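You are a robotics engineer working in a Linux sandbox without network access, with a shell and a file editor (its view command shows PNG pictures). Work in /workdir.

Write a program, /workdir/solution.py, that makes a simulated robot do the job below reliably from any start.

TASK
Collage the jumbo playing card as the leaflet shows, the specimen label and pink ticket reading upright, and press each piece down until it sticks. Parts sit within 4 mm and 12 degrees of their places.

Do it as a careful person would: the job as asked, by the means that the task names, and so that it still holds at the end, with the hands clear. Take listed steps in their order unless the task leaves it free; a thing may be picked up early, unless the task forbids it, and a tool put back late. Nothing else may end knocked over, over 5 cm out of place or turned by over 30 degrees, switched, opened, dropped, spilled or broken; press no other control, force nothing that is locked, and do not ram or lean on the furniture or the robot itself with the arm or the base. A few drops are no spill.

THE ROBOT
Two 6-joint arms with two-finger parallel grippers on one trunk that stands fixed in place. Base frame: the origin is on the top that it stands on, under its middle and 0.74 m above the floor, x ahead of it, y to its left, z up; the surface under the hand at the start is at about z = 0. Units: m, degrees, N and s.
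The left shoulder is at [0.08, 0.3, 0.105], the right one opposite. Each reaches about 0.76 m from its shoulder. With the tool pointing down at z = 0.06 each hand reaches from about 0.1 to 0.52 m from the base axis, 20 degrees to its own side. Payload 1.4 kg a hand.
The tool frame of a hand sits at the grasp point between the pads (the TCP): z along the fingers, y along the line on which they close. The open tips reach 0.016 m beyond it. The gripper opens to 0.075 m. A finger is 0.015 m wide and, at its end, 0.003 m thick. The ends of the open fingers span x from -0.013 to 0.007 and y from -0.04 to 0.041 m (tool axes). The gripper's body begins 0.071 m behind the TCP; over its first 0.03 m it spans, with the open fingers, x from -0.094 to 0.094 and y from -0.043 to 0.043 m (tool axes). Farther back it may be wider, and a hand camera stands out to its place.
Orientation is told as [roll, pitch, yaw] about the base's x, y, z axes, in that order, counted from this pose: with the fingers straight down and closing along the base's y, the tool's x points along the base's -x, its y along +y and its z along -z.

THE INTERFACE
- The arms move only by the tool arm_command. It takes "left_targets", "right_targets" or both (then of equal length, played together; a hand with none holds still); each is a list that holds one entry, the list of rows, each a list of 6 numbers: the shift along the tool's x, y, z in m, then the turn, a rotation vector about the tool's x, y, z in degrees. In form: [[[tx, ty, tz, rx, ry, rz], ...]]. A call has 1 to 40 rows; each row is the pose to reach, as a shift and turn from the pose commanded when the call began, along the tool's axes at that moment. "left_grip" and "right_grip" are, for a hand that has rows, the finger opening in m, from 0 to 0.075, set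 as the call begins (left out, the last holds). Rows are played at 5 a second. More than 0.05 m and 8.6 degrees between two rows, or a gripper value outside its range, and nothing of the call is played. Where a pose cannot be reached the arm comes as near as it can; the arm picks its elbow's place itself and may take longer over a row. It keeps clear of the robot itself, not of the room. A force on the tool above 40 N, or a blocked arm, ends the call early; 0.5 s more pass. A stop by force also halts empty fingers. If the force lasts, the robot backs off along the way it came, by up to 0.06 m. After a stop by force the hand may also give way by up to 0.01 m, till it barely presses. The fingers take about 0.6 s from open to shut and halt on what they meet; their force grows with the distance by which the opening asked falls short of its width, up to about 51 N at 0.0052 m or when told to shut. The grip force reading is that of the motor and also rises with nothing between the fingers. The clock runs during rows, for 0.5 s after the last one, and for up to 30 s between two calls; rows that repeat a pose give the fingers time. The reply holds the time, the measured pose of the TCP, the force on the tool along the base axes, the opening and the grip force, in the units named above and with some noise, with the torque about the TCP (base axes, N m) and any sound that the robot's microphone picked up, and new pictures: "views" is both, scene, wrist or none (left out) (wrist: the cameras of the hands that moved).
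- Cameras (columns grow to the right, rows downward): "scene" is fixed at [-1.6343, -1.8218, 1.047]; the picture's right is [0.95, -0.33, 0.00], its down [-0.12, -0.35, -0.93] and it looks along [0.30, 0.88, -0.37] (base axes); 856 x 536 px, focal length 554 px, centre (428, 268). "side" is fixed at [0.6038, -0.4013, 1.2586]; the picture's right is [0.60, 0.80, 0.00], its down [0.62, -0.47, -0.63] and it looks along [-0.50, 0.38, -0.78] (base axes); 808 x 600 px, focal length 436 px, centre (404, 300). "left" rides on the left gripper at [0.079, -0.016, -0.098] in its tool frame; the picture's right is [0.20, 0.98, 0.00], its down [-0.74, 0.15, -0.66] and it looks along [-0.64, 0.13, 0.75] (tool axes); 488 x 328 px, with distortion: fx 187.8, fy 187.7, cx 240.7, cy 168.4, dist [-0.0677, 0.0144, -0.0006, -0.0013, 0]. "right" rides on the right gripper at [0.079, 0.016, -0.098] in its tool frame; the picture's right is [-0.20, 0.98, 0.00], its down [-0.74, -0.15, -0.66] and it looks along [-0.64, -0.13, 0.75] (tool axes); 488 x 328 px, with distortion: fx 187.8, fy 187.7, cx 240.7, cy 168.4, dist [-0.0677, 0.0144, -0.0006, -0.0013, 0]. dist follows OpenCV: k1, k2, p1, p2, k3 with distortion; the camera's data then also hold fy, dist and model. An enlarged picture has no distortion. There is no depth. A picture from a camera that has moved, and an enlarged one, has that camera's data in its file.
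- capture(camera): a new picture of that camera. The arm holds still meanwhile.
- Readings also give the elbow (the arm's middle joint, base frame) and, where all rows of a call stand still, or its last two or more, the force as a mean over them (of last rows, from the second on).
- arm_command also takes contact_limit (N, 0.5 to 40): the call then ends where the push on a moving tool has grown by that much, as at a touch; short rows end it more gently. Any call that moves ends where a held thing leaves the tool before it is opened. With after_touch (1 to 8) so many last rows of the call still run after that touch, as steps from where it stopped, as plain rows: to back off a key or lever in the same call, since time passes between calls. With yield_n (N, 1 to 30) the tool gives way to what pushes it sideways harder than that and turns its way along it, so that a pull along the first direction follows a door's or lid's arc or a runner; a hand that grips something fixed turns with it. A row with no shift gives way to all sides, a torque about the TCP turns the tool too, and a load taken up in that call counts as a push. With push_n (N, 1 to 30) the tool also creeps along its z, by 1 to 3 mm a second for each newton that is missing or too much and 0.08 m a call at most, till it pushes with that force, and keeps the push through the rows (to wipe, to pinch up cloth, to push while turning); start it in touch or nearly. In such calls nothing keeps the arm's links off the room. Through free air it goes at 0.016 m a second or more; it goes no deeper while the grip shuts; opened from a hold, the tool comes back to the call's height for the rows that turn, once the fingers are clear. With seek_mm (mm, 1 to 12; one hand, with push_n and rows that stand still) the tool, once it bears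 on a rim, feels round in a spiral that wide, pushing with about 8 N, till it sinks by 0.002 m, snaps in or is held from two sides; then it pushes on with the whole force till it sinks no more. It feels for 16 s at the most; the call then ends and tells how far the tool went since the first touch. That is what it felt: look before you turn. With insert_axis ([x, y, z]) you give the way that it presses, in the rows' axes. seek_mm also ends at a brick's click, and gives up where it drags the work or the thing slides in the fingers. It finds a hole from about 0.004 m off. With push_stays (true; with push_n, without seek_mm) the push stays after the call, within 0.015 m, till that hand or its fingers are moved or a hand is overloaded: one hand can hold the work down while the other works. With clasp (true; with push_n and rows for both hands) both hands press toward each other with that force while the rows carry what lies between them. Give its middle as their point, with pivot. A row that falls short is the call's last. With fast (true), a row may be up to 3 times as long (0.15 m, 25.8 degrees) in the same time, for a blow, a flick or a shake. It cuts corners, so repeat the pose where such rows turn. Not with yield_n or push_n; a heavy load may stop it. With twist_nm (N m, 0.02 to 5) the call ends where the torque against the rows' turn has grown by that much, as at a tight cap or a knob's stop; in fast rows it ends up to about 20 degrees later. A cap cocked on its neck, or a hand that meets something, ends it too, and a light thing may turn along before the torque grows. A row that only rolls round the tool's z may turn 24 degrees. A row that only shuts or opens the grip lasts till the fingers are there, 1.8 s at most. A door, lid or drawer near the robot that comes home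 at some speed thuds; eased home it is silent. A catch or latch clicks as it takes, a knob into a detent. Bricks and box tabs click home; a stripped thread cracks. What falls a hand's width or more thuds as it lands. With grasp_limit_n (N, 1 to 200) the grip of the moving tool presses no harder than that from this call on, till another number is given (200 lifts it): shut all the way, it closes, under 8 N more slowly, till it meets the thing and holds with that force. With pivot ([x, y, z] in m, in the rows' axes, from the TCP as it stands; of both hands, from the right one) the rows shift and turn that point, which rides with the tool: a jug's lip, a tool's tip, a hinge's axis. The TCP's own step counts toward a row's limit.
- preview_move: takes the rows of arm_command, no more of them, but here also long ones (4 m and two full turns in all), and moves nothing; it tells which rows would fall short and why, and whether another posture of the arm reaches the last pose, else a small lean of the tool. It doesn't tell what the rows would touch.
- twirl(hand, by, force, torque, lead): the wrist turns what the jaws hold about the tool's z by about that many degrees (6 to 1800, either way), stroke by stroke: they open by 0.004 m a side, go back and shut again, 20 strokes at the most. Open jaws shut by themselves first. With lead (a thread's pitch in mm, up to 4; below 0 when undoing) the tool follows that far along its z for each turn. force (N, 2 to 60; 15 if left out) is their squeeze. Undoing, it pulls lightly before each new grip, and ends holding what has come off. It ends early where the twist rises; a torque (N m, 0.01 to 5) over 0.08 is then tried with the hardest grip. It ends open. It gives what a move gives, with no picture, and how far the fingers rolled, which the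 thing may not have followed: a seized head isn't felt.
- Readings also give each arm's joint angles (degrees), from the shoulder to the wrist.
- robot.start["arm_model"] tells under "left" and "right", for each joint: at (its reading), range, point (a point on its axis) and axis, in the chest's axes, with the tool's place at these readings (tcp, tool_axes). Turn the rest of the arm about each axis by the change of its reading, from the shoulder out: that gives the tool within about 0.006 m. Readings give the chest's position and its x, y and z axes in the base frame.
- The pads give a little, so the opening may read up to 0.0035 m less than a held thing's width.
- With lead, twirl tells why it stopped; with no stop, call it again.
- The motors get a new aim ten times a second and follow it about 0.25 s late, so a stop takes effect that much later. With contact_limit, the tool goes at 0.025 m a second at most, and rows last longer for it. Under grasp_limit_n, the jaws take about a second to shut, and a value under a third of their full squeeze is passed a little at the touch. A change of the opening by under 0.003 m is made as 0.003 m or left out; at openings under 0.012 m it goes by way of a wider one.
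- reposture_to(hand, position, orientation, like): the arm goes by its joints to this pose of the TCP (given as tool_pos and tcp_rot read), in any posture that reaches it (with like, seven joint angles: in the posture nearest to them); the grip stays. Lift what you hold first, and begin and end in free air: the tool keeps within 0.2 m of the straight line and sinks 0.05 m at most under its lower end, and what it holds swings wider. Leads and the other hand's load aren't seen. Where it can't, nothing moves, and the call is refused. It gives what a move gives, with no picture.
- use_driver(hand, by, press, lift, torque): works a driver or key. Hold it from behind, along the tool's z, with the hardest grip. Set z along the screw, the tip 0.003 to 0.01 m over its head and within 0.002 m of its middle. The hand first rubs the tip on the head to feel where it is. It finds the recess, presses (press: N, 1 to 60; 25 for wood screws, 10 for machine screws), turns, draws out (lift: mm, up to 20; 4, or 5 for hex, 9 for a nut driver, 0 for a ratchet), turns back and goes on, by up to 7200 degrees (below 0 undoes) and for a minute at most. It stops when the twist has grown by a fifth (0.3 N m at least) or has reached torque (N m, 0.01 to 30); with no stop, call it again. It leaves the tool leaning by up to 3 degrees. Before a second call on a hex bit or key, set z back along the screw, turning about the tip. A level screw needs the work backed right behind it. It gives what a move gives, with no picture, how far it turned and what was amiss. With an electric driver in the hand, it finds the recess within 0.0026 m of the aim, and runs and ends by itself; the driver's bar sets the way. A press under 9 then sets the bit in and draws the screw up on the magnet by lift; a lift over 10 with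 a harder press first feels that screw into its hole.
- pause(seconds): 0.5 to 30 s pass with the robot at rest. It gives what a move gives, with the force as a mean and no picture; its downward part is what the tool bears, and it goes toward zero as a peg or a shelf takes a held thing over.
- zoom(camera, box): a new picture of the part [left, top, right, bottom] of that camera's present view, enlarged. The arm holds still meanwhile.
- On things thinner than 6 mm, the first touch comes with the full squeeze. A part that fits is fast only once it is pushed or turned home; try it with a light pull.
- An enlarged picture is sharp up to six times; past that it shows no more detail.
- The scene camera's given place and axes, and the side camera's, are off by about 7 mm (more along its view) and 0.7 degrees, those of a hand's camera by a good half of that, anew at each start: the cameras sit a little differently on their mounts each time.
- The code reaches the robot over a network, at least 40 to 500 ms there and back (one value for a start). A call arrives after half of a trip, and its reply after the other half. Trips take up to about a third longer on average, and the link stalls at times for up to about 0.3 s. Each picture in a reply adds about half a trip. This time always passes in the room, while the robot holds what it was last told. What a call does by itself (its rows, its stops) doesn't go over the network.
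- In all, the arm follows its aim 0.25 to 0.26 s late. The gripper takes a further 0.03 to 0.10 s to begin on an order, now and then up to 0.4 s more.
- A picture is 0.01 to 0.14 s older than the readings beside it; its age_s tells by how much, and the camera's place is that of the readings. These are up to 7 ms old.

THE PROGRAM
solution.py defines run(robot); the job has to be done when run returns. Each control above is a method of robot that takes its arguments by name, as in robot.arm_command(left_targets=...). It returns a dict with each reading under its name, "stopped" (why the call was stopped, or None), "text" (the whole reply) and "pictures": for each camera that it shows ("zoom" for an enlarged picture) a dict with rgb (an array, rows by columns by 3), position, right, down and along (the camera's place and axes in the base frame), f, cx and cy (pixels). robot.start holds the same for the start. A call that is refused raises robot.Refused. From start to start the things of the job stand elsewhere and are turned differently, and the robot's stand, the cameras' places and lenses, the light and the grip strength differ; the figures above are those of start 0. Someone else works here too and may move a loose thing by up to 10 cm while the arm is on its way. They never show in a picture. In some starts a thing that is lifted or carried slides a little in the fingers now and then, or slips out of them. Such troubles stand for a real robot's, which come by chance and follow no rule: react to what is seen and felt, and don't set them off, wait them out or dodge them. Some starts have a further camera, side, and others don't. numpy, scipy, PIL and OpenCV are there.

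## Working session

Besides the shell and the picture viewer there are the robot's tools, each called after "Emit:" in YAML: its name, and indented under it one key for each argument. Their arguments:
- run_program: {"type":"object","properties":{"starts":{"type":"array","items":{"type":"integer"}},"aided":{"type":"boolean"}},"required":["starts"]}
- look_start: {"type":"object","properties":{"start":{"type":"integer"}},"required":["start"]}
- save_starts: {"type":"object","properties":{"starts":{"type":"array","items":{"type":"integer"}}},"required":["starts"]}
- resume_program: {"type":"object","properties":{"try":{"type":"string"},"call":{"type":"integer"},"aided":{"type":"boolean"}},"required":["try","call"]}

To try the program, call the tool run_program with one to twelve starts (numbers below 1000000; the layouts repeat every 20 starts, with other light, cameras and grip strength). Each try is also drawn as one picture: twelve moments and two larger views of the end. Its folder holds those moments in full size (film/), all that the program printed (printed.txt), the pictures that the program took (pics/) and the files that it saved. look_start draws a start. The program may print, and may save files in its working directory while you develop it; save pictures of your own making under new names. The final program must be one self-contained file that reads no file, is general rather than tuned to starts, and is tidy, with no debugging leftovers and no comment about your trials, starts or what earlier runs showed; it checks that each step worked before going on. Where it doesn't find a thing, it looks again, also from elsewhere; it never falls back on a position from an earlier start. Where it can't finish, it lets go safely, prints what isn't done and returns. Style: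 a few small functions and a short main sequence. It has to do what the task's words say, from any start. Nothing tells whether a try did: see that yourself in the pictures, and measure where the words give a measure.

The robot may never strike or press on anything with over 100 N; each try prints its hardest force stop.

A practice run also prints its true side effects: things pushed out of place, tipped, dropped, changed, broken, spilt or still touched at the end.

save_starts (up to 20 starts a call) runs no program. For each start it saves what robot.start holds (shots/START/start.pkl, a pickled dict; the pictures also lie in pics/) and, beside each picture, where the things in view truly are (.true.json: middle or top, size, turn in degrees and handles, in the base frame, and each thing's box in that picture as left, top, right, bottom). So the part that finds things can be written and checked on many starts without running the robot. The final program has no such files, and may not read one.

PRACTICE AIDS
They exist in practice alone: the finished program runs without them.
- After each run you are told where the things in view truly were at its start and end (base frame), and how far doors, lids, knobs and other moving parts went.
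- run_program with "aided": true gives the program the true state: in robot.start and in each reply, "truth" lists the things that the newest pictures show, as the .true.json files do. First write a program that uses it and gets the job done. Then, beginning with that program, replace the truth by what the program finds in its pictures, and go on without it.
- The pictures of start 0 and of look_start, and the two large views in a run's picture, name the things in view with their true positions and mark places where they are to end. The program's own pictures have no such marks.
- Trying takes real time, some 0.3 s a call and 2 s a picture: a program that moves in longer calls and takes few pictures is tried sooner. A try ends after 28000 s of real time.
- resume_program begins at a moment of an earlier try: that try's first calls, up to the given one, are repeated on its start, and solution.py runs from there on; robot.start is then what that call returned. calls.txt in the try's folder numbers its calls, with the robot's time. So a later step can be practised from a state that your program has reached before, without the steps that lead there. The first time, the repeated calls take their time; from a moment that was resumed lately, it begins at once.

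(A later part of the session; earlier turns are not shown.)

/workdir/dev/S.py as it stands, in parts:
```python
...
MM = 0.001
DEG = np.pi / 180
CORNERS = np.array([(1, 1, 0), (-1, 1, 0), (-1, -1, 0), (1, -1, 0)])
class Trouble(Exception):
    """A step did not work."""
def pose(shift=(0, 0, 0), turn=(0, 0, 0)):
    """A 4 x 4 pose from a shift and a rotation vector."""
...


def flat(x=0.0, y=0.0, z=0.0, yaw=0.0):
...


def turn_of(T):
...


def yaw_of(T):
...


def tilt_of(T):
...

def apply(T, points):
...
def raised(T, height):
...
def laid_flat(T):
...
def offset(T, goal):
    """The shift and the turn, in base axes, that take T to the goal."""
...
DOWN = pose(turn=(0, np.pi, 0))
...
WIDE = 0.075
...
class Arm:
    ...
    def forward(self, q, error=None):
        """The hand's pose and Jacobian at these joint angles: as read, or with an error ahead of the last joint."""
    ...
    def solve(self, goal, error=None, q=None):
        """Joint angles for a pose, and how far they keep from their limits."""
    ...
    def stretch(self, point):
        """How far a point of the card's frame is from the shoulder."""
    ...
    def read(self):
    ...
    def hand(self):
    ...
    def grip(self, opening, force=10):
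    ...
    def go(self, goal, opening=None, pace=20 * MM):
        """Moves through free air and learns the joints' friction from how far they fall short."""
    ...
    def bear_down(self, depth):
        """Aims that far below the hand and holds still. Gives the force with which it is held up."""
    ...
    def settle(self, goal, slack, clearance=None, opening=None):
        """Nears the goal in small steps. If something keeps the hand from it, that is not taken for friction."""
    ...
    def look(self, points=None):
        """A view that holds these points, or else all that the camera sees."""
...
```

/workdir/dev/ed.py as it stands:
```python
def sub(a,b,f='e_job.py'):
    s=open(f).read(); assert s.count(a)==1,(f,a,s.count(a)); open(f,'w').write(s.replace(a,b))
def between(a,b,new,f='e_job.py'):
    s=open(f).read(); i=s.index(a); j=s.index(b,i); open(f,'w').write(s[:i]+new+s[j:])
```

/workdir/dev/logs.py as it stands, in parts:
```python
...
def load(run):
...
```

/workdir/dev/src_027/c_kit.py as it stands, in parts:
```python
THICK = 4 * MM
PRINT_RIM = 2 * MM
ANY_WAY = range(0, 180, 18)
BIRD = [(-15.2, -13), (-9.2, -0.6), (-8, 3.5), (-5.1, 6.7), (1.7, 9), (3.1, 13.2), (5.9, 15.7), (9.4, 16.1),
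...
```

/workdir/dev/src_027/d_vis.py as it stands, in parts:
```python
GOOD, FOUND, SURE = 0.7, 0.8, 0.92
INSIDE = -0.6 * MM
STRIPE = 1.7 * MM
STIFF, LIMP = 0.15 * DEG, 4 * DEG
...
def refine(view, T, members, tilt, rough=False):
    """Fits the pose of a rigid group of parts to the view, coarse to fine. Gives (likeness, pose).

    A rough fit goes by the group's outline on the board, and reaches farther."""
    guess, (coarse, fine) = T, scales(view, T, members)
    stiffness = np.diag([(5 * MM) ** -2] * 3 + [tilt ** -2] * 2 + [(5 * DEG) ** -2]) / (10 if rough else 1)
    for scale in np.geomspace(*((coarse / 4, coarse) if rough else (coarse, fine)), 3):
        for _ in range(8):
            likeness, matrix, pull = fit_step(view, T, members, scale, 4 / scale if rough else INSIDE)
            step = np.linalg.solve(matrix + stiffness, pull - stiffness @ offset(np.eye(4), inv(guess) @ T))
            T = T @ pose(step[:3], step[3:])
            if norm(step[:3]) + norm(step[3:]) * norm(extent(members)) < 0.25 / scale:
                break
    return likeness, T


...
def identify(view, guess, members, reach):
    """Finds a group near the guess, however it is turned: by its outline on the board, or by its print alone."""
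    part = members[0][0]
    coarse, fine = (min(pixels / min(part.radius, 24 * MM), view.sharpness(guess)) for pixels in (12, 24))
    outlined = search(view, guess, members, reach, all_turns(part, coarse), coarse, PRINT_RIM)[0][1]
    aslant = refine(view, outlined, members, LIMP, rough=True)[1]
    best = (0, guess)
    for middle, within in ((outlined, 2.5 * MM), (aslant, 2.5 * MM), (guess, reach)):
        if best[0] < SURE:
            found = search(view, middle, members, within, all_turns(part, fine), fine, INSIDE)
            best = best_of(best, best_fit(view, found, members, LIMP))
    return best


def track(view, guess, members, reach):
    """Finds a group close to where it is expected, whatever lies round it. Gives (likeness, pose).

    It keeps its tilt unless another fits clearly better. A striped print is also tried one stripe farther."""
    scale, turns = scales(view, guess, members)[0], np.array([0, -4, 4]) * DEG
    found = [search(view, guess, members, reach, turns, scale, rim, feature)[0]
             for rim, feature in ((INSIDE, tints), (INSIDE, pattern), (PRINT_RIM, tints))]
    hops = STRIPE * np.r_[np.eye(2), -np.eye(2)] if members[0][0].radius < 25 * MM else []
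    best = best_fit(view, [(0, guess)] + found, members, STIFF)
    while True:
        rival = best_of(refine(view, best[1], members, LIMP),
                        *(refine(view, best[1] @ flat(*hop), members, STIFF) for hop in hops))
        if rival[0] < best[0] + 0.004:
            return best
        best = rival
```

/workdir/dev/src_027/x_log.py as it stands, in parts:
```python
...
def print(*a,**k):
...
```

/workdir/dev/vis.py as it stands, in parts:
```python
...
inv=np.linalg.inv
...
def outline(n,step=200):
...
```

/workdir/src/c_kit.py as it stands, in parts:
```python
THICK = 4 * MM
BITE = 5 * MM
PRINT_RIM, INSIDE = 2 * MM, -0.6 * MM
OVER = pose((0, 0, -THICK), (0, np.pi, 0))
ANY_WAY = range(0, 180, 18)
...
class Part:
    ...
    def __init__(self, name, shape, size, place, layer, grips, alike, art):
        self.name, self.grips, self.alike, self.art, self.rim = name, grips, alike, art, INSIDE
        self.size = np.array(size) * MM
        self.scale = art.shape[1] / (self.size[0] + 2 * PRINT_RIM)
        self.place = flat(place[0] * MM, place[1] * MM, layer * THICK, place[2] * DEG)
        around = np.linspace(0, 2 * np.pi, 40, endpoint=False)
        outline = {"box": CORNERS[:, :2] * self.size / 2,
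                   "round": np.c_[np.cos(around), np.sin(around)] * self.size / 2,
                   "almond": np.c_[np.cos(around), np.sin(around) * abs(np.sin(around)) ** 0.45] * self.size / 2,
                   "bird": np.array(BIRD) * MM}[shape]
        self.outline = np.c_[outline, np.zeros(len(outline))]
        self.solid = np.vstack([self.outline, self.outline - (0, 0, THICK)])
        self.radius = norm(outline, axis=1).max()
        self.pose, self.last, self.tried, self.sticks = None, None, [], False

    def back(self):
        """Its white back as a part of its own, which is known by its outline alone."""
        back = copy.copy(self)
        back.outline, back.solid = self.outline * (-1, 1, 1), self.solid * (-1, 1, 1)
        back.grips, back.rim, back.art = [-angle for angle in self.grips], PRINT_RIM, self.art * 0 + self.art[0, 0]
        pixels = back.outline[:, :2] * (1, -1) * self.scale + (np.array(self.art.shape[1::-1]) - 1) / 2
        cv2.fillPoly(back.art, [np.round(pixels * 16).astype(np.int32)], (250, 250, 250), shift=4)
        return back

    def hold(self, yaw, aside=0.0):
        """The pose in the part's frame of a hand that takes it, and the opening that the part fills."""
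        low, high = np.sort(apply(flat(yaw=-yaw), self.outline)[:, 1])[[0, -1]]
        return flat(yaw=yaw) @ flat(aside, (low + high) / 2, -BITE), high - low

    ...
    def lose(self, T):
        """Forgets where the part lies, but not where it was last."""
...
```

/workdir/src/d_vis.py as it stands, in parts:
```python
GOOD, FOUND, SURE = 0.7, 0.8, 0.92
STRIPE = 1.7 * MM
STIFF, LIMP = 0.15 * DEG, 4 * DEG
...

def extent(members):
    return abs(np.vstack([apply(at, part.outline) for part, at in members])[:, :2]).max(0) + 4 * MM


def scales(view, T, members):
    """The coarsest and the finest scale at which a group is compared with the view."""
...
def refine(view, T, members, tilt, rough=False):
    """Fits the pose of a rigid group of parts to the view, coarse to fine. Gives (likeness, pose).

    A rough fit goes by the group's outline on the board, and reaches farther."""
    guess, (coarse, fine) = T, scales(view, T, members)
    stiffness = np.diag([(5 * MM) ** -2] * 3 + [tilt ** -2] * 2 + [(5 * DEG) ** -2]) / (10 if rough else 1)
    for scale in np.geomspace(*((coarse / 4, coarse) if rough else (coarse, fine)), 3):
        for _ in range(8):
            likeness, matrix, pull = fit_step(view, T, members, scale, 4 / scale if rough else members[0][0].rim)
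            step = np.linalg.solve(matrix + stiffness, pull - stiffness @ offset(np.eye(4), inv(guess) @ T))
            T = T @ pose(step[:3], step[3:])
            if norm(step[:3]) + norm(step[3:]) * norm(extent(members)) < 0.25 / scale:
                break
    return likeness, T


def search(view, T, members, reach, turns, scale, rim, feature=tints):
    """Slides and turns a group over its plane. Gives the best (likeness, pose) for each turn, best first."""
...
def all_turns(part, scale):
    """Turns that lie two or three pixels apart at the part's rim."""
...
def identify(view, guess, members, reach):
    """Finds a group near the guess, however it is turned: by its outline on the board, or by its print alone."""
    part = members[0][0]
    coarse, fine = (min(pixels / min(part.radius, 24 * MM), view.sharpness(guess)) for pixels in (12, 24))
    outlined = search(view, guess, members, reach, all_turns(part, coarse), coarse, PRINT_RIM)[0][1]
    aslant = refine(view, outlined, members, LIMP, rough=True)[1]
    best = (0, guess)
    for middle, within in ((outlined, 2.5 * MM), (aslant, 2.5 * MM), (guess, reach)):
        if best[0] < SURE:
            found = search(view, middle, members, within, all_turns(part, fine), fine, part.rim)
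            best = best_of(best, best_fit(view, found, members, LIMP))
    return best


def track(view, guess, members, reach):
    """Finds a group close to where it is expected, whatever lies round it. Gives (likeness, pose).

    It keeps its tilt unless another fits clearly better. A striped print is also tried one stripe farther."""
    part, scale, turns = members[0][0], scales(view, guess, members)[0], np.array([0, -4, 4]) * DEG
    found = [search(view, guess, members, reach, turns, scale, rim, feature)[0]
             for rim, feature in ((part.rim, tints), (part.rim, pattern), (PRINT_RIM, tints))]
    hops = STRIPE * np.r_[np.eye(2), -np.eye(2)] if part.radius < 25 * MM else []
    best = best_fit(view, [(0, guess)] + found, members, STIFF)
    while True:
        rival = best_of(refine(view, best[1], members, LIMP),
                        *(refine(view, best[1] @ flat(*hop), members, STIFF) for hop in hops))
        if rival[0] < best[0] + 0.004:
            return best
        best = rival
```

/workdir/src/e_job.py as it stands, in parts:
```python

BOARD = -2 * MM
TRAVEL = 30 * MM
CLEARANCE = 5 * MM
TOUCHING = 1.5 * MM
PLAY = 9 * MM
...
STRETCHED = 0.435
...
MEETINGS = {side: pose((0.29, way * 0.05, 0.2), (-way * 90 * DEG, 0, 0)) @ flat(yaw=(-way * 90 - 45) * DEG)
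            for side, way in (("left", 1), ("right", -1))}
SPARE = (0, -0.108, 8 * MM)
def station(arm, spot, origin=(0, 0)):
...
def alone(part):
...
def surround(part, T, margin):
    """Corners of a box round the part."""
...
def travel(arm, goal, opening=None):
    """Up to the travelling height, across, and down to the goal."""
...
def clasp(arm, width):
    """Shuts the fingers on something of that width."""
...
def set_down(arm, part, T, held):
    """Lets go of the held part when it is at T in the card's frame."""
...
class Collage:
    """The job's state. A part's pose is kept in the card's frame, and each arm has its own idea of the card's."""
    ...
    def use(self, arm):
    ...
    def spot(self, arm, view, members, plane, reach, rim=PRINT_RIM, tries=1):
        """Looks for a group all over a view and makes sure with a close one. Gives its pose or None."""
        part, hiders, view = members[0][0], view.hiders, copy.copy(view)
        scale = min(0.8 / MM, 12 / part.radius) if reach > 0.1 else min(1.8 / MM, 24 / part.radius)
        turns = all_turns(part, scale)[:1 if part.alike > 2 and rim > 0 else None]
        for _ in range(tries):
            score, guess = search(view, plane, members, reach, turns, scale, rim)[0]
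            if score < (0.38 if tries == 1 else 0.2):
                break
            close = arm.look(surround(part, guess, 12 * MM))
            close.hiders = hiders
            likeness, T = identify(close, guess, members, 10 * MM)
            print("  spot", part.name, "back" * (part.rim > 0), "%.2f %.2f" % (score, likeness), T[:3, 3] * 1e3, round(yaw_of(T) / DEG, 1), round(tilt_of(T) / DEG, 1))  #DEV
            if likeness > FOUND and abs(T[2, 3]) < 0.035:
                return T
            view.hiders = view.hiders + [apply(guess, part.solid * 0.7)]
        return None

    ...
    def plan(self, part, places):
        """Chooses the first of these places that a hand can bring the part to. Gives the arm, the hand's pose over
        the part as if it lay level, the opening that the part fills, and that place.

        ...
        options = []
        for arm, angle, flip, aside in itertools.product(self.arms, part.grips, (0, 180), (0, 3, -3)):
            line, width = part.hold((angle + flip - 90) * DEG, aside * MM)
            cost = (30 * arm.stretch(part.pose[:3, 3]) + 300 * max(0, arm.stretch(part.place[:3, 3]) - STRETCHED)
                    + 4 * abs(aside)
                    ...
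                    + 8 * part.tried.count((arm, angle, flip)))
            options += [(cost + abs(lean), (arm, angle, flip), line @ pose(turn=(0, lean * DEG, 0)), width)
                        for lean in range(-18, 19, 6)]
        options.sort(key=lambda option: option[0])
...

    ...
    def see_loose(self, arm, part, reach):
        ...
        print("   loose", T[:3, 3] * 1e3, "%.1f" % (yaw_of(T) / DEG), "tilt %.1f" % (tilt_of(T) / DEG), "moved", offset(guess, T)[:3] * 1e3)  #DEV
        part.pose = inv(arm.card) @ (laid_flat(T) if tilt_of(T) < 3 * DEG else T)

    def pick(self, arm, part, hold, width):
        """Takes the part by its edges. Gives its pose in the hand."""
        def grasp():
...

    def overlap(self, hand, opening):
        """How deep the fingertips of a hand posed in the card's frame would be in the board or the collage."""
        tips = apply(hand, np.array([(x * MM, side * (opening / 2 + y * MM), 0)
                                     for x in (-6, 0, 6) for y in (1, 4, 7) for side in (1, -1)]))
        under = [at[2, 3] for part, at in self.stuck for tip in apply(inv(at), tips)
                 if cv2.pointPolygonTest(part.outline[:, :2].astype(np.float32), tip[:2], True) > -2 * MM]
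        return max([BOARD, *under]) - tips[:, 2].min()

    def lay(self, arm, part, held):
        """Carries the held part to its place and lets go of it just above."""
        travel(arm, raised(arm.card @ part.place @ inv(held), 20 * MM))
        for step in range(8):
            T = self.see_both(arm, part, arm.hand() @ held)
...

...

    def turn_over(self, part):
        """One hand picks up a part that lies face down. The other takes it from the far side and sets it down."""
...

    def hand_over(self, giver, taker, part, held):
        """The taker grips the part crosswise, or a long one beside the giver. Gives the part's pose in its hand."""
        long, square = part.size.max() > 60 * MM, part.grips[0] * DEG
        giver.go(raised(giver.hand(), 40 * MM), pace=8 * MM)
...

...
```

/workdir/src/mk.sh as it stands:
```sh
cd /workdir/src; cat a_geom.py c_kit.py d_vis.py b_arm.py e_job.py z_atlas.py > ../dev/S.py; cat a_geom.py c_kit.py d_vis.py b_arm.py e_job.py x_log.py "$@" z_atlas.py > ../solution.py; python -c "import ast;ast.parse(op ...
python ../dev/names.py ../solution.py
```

```bash
cd /workdir/src; PYTHONPATH=../dev python - <<'E'
from ed import *
f='d_vis.py'
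sub('4 / scale if rough else members[0][0].rim','4 / scale if rough else INSIDE',f)
sub('all_turns(part, fine), fine, part.rim)','all_turns(part, fine), fine, INSIDE)',f)
sub('((part.rim, tints), (part.rim, pattern), (PRINT_RIM, tints))','((INSIDE, tints), (INSIDE, pattern), (PRINT_RIM, tints))',f)
sub('''    part, scale, turns = members[0][0], scales(view, guess, members)[0], np.array([0, -4, 4]) * DEG
''','''    scale, turns = scales(view, guess, members)[0], np.array([0, -4, 4]) * DEG
''',f)
sub('if part.radius < 25 * MM','if members[0][0].radius < 25 * MM',f)
sub('def extent(members):','''def whiteness(image, mask):
    """Near 1 where the image is as white as it gets, and near 0 on anything coloured or shaded."""
    white = np.percentile(image[mask > 0], 99.5) + 1 if mask.any() else 255
    layers = np.minimum(image.min(axis=2, keepdims=True) / white, 1).repeat(3, axis=2) ** 4
    return (layers * mask[..., None]).astype(np.float32)


def extent(members):''',f)
s=open(f).read()+'''

def trace(view, guess, members, reach):
    """Finds a white back close to where it is expected. Its outline does not tell its height, so that is kept."""
    part = members[0][0]
    turns = np.arange(-12, 13, 3) * DEG if part.alike <= 2 else [0]
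    return search(view, guess, members, reach, turns, min(2 / MM, 40 / part.radius), 1.5 * MM, whiteness)[0]
'''
open(f,'w').write(s)
f='c_kit.py'
sub('PRINT_RIM, INSIDE = 2 * MM, -0.6 * MM\n','PRINT_RIM = 2 * MM\n',f)
sub('STRIPE = ','INSIDE = -0.6 * MM\nSTRIPE = ','d_vis.py')
sub('self.art, self.rim = name, grips, alike, art, INSIDE','self.art, self.blank = name, grips, alike, art, False',f)
sub('back.grips, back.rim, back.art = [-angle for angle in self.grips], PRINT_RIM, self.art * 0 + self.art[0, 0]','back.grips, back.blank, back.art = [-angle for angle in self.grips], True, np.full_like(self.art, 150)',f)
sub('''        self.radius = norm(outline, axis=1).max()
        self.pose, self.last, self.tried, self.sticks = None, None, [], False
''','''        self.radius, self.long = norm(outline, axis=1).max(), self.size.max() > 60 * MM
        self.pose, self.last, self.stand, self.tried, self.sticks = None, None, None, [], False
''',f)
sub('''    def hold(self''','''    def lines(self):
        """Where it may be gripped: the line's angle, the shift along the fingers' edges in mm, and the cost of that.

        A part that has fallen may lie against something, and need a poorer grip."""
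        lines = [(angle, aside, 4 * abs(aside)) for angle in self.grips for aside in (0, 3, -3)]
        poorer = [(self.grips[0], 20, 20), (self.grips[0], -20, 20)] if self.long else [(self.grips[0] + 90, 0, 20)]
        return lines if self.last is None else lines + poorer

    def hold(self''',f)
f='e_job.py'
sub('''search(view, plane, members, reach, turns, scale, rim)[0]''','''search(view, plane, members, reach, turns, scale, rim, whiteness if part.blank else tints)[0]''')
sub('likeness, T = identify(close, guess, members, 10 * MM)','likeness, T = (trace if part.blank else identify)(close, guess, members, 10 * MM)')
sub('"back" * (part.rim > 0)','"back" * part.blank')
sub('''        for arm, angle, flip, aside in itertools.product(self.arms, part.grips, (0, 180), (0, 3, -3)):''','''        for arm, (angle, aside, cost), flip in itertools.product(self.arms, part.lines(), (0, 180)):''')
between('            cost = (30 * arm','            options +=','''            cost += (30 * arm.stretch(part.pose[:3, 3]) + 300 * max(0, arm.stretch(part.place[:3, 3]) - STRETCHED)
                     + 2 * abs(yaw_of(arm.card @ places[0] @ line)) + abs((part.pose @ line)[2, 1]) / DEG
                     + 5 * max(0, self.overlap(laid_flat(part.pose) @ line, width)) / MM
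                     + 8 * part.tried.count((arm, angle, flip)))
''')
sub('''        part.pose = inv(arm.card) @ (laid_flat(T) if tilt_of(T) < 3 * DEG else T)
''','''        part.pose = inv(arm.card) @ (laid_flat(T) if tilt_of(T) < 3 * DEG else T)
        if part.last is None:
            part.stand = raised(part.pose, -THICK)
''')
between('    def overlap(','    def lay(','''    def overlap(self, hand, opening):
        """How deep the fingertips of a hand posed in the card's frame would be in what lies below them."""
        tips = apply(hand, np.array([(x * MM, side * (opening / 2 + y * MM), 0)
                                     for x in (-6, 0, 6) for y in (1, 4, 7) for side in (1, -1)]))
        tops = [(part.outline[:, :2], at) for part, at in self.stuck]
        tops += [(CORNERS[:, :2] * part.size * STAND / 2, part.stand) for part in self.parts
                 if part.last is not None and part.stand is not None]
        under = [at[2, 3] for outline, at in tops for tip in apply(inv(at), tips)
                 if cv2.pointPolygonTest(outline.astype(np.float32), tip[:2], True) > -2 * MM]
        return max([BOARD, *under]) - tips[:, 2].min()

''')
sub('BOARD = -2 * MM\n','BOARD = -2 * MM\n# Each part comes on a stand that is this share of its length and width.\nSTAND = 0.6\n')
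between('    def turn_over(','    def hand_over(','''    def pick_back(self, arm, back, hold, width):
        """Takes a part that lies face down. No print tells its height, so the fingertips go down till they bear."""
        T = arm.card @ back.pose
        for height, reach in ((22 * MM, 25 * MM), (14 * MM, 8 * MM)):
            travel(arm, raised(T @ hold, height), WIDE)
            likeness, T = trace(arm.look(surround(back, T, reach)), T, alone(back), reach)
            print("   trace %.2f" % likeness, T[:3, 3] * 1e3, yaw_of(T) / DEG)  #DEV
            if likeness < GOOD:
                raise Trouble("its back is not where it should be")
        arm.settle(raised(T @ hold, 9 * MM), 1.2 * MM, opening=width + PLAY)
        arm.bear_down(16 * MM)
        print("   bears", offset(T @ hold, arm.hand())[:3] * 1e3, arm.reply[arm.side + "_wrist_force"])  #DEV
        arm.go(arm.hand())
        clasp(arm, width)
        arm.taken_at = arm.q
        return inv(raised(hold, BITE - THICK))

    def turn_over(self, part):
        """One hand picks up a part that lies face down. The other takes it from the far side and sets it down."""
        back = part.back()
        back.pose = raised(part.pose @ OVER, self.overlap(part.pose @ OVER, 0) + THICK)
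        part.lose(back.pose)
        giver, hold, width, _ = self.plan(back, [back.pose])
        print(part.name, "back", giver.side, turn_of(hold) / DEG, "call", giver.robot.n)  #DEV
        held = self.pick_back(self.use(giver), back, hold, width) @ OVER
        taker = self.arms[giver is self.arms[0]]
        held = self.hand_over(giver, taker, part, held)
        set_down(self.use(taker), part, flat(*SPARE, yaw_of(inv(taker.card) @ held)), held)

''')
between('        long, square = part','        try:','''        giver.go(raised(giver.hand(), 30 * MM), pace=8 * MM)
        giver.go(station(giver, (0.3, 0.16, 0.15)))
        giver.settle(MEETINGS[giver.side], 3 * MM)
        T = giver.hand() @ held
        facing = giver.hand() @ laid_flat(held @ OVER) @ OVER @ inv(held) @ DOWN
''')
E
grep -n "def station" -A3 e_job.py; cd ../dev; cat > mt.py <<'E'
from ds import *
L=vis.load('../runs/022_start23')
class F: start=L[0][4]
c=Collage(F); g=c.arms[0]
pts=np.array([(0,0,0),(0,.04,0),(0,-.04,0),(.094,.043,.087),(.094,-.043,.087),(-.094,.03,.1),(-.094,-.03,.1),(.04,0,.04),(-.04,0,0)]+[(x,y,.2) for x in(-.05,.05) for y in(-.05,.05)])
def low(q0,q1): return min(apply(g.forward(x,g.error)[0],pts)[:,2].min() for x in np.linspace(q0,q1,20))*1e3
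qm=g.solve(MEETINGS['left'],g.error)[0]
for h in (.03,.06,.09):
  R=[]
  for x,y,yaw,lean in itertools.product((.18,.3,.45),(-.1,.05,.2,.38),(-90,0,90),(-18,0,18)):
    q,r=g.solve(flat(x,y,h,yaw*DEG)@pose(turn=(0,lean*DEG,0)),g.error)
    if r>0: R.append((round(low(q,qm)),x,y,yaw,lean,round(abs(q-qm).max()/DEG)))
  print(h,sorted(R)[:4],max(r[-1] for r in R))
E
python mt.py
```

```text
27:def station(arm, spot, origin=(0, 0)):
28-    return flat(origin[0] + spot[0], origin[1] + spot[1] * (1 if arm.side == "left" else -1), 0.09)
29-
30-
0.03 [(-14, 0.18, 0.2, -90, 18, 107), (-12, 0.18, 0.38, 0, 18, 108), (-4, 0.18, 0.38, -90, 18, 104), (-2, 0.3, 0.2, -90, 18, 105)] 163
0.06 [(6, 0.18, 0.2, -90, 18, 114), (7, 0.18, 0.38, 0, 18, 115), (17, 0.3, 0.2, -90, 18, 112), (18, 0.18, 0.38, -90, 18, 112)] 163
0.09 [(25, 0.18, 0.2, -90, 18, 121), (25, 0.18, 0.38, 0, 18, 122), (37, 0.3, 0.2, -90, 18, 119), (40, 0.18, 0.38, -90, 18, 119)] 162
```

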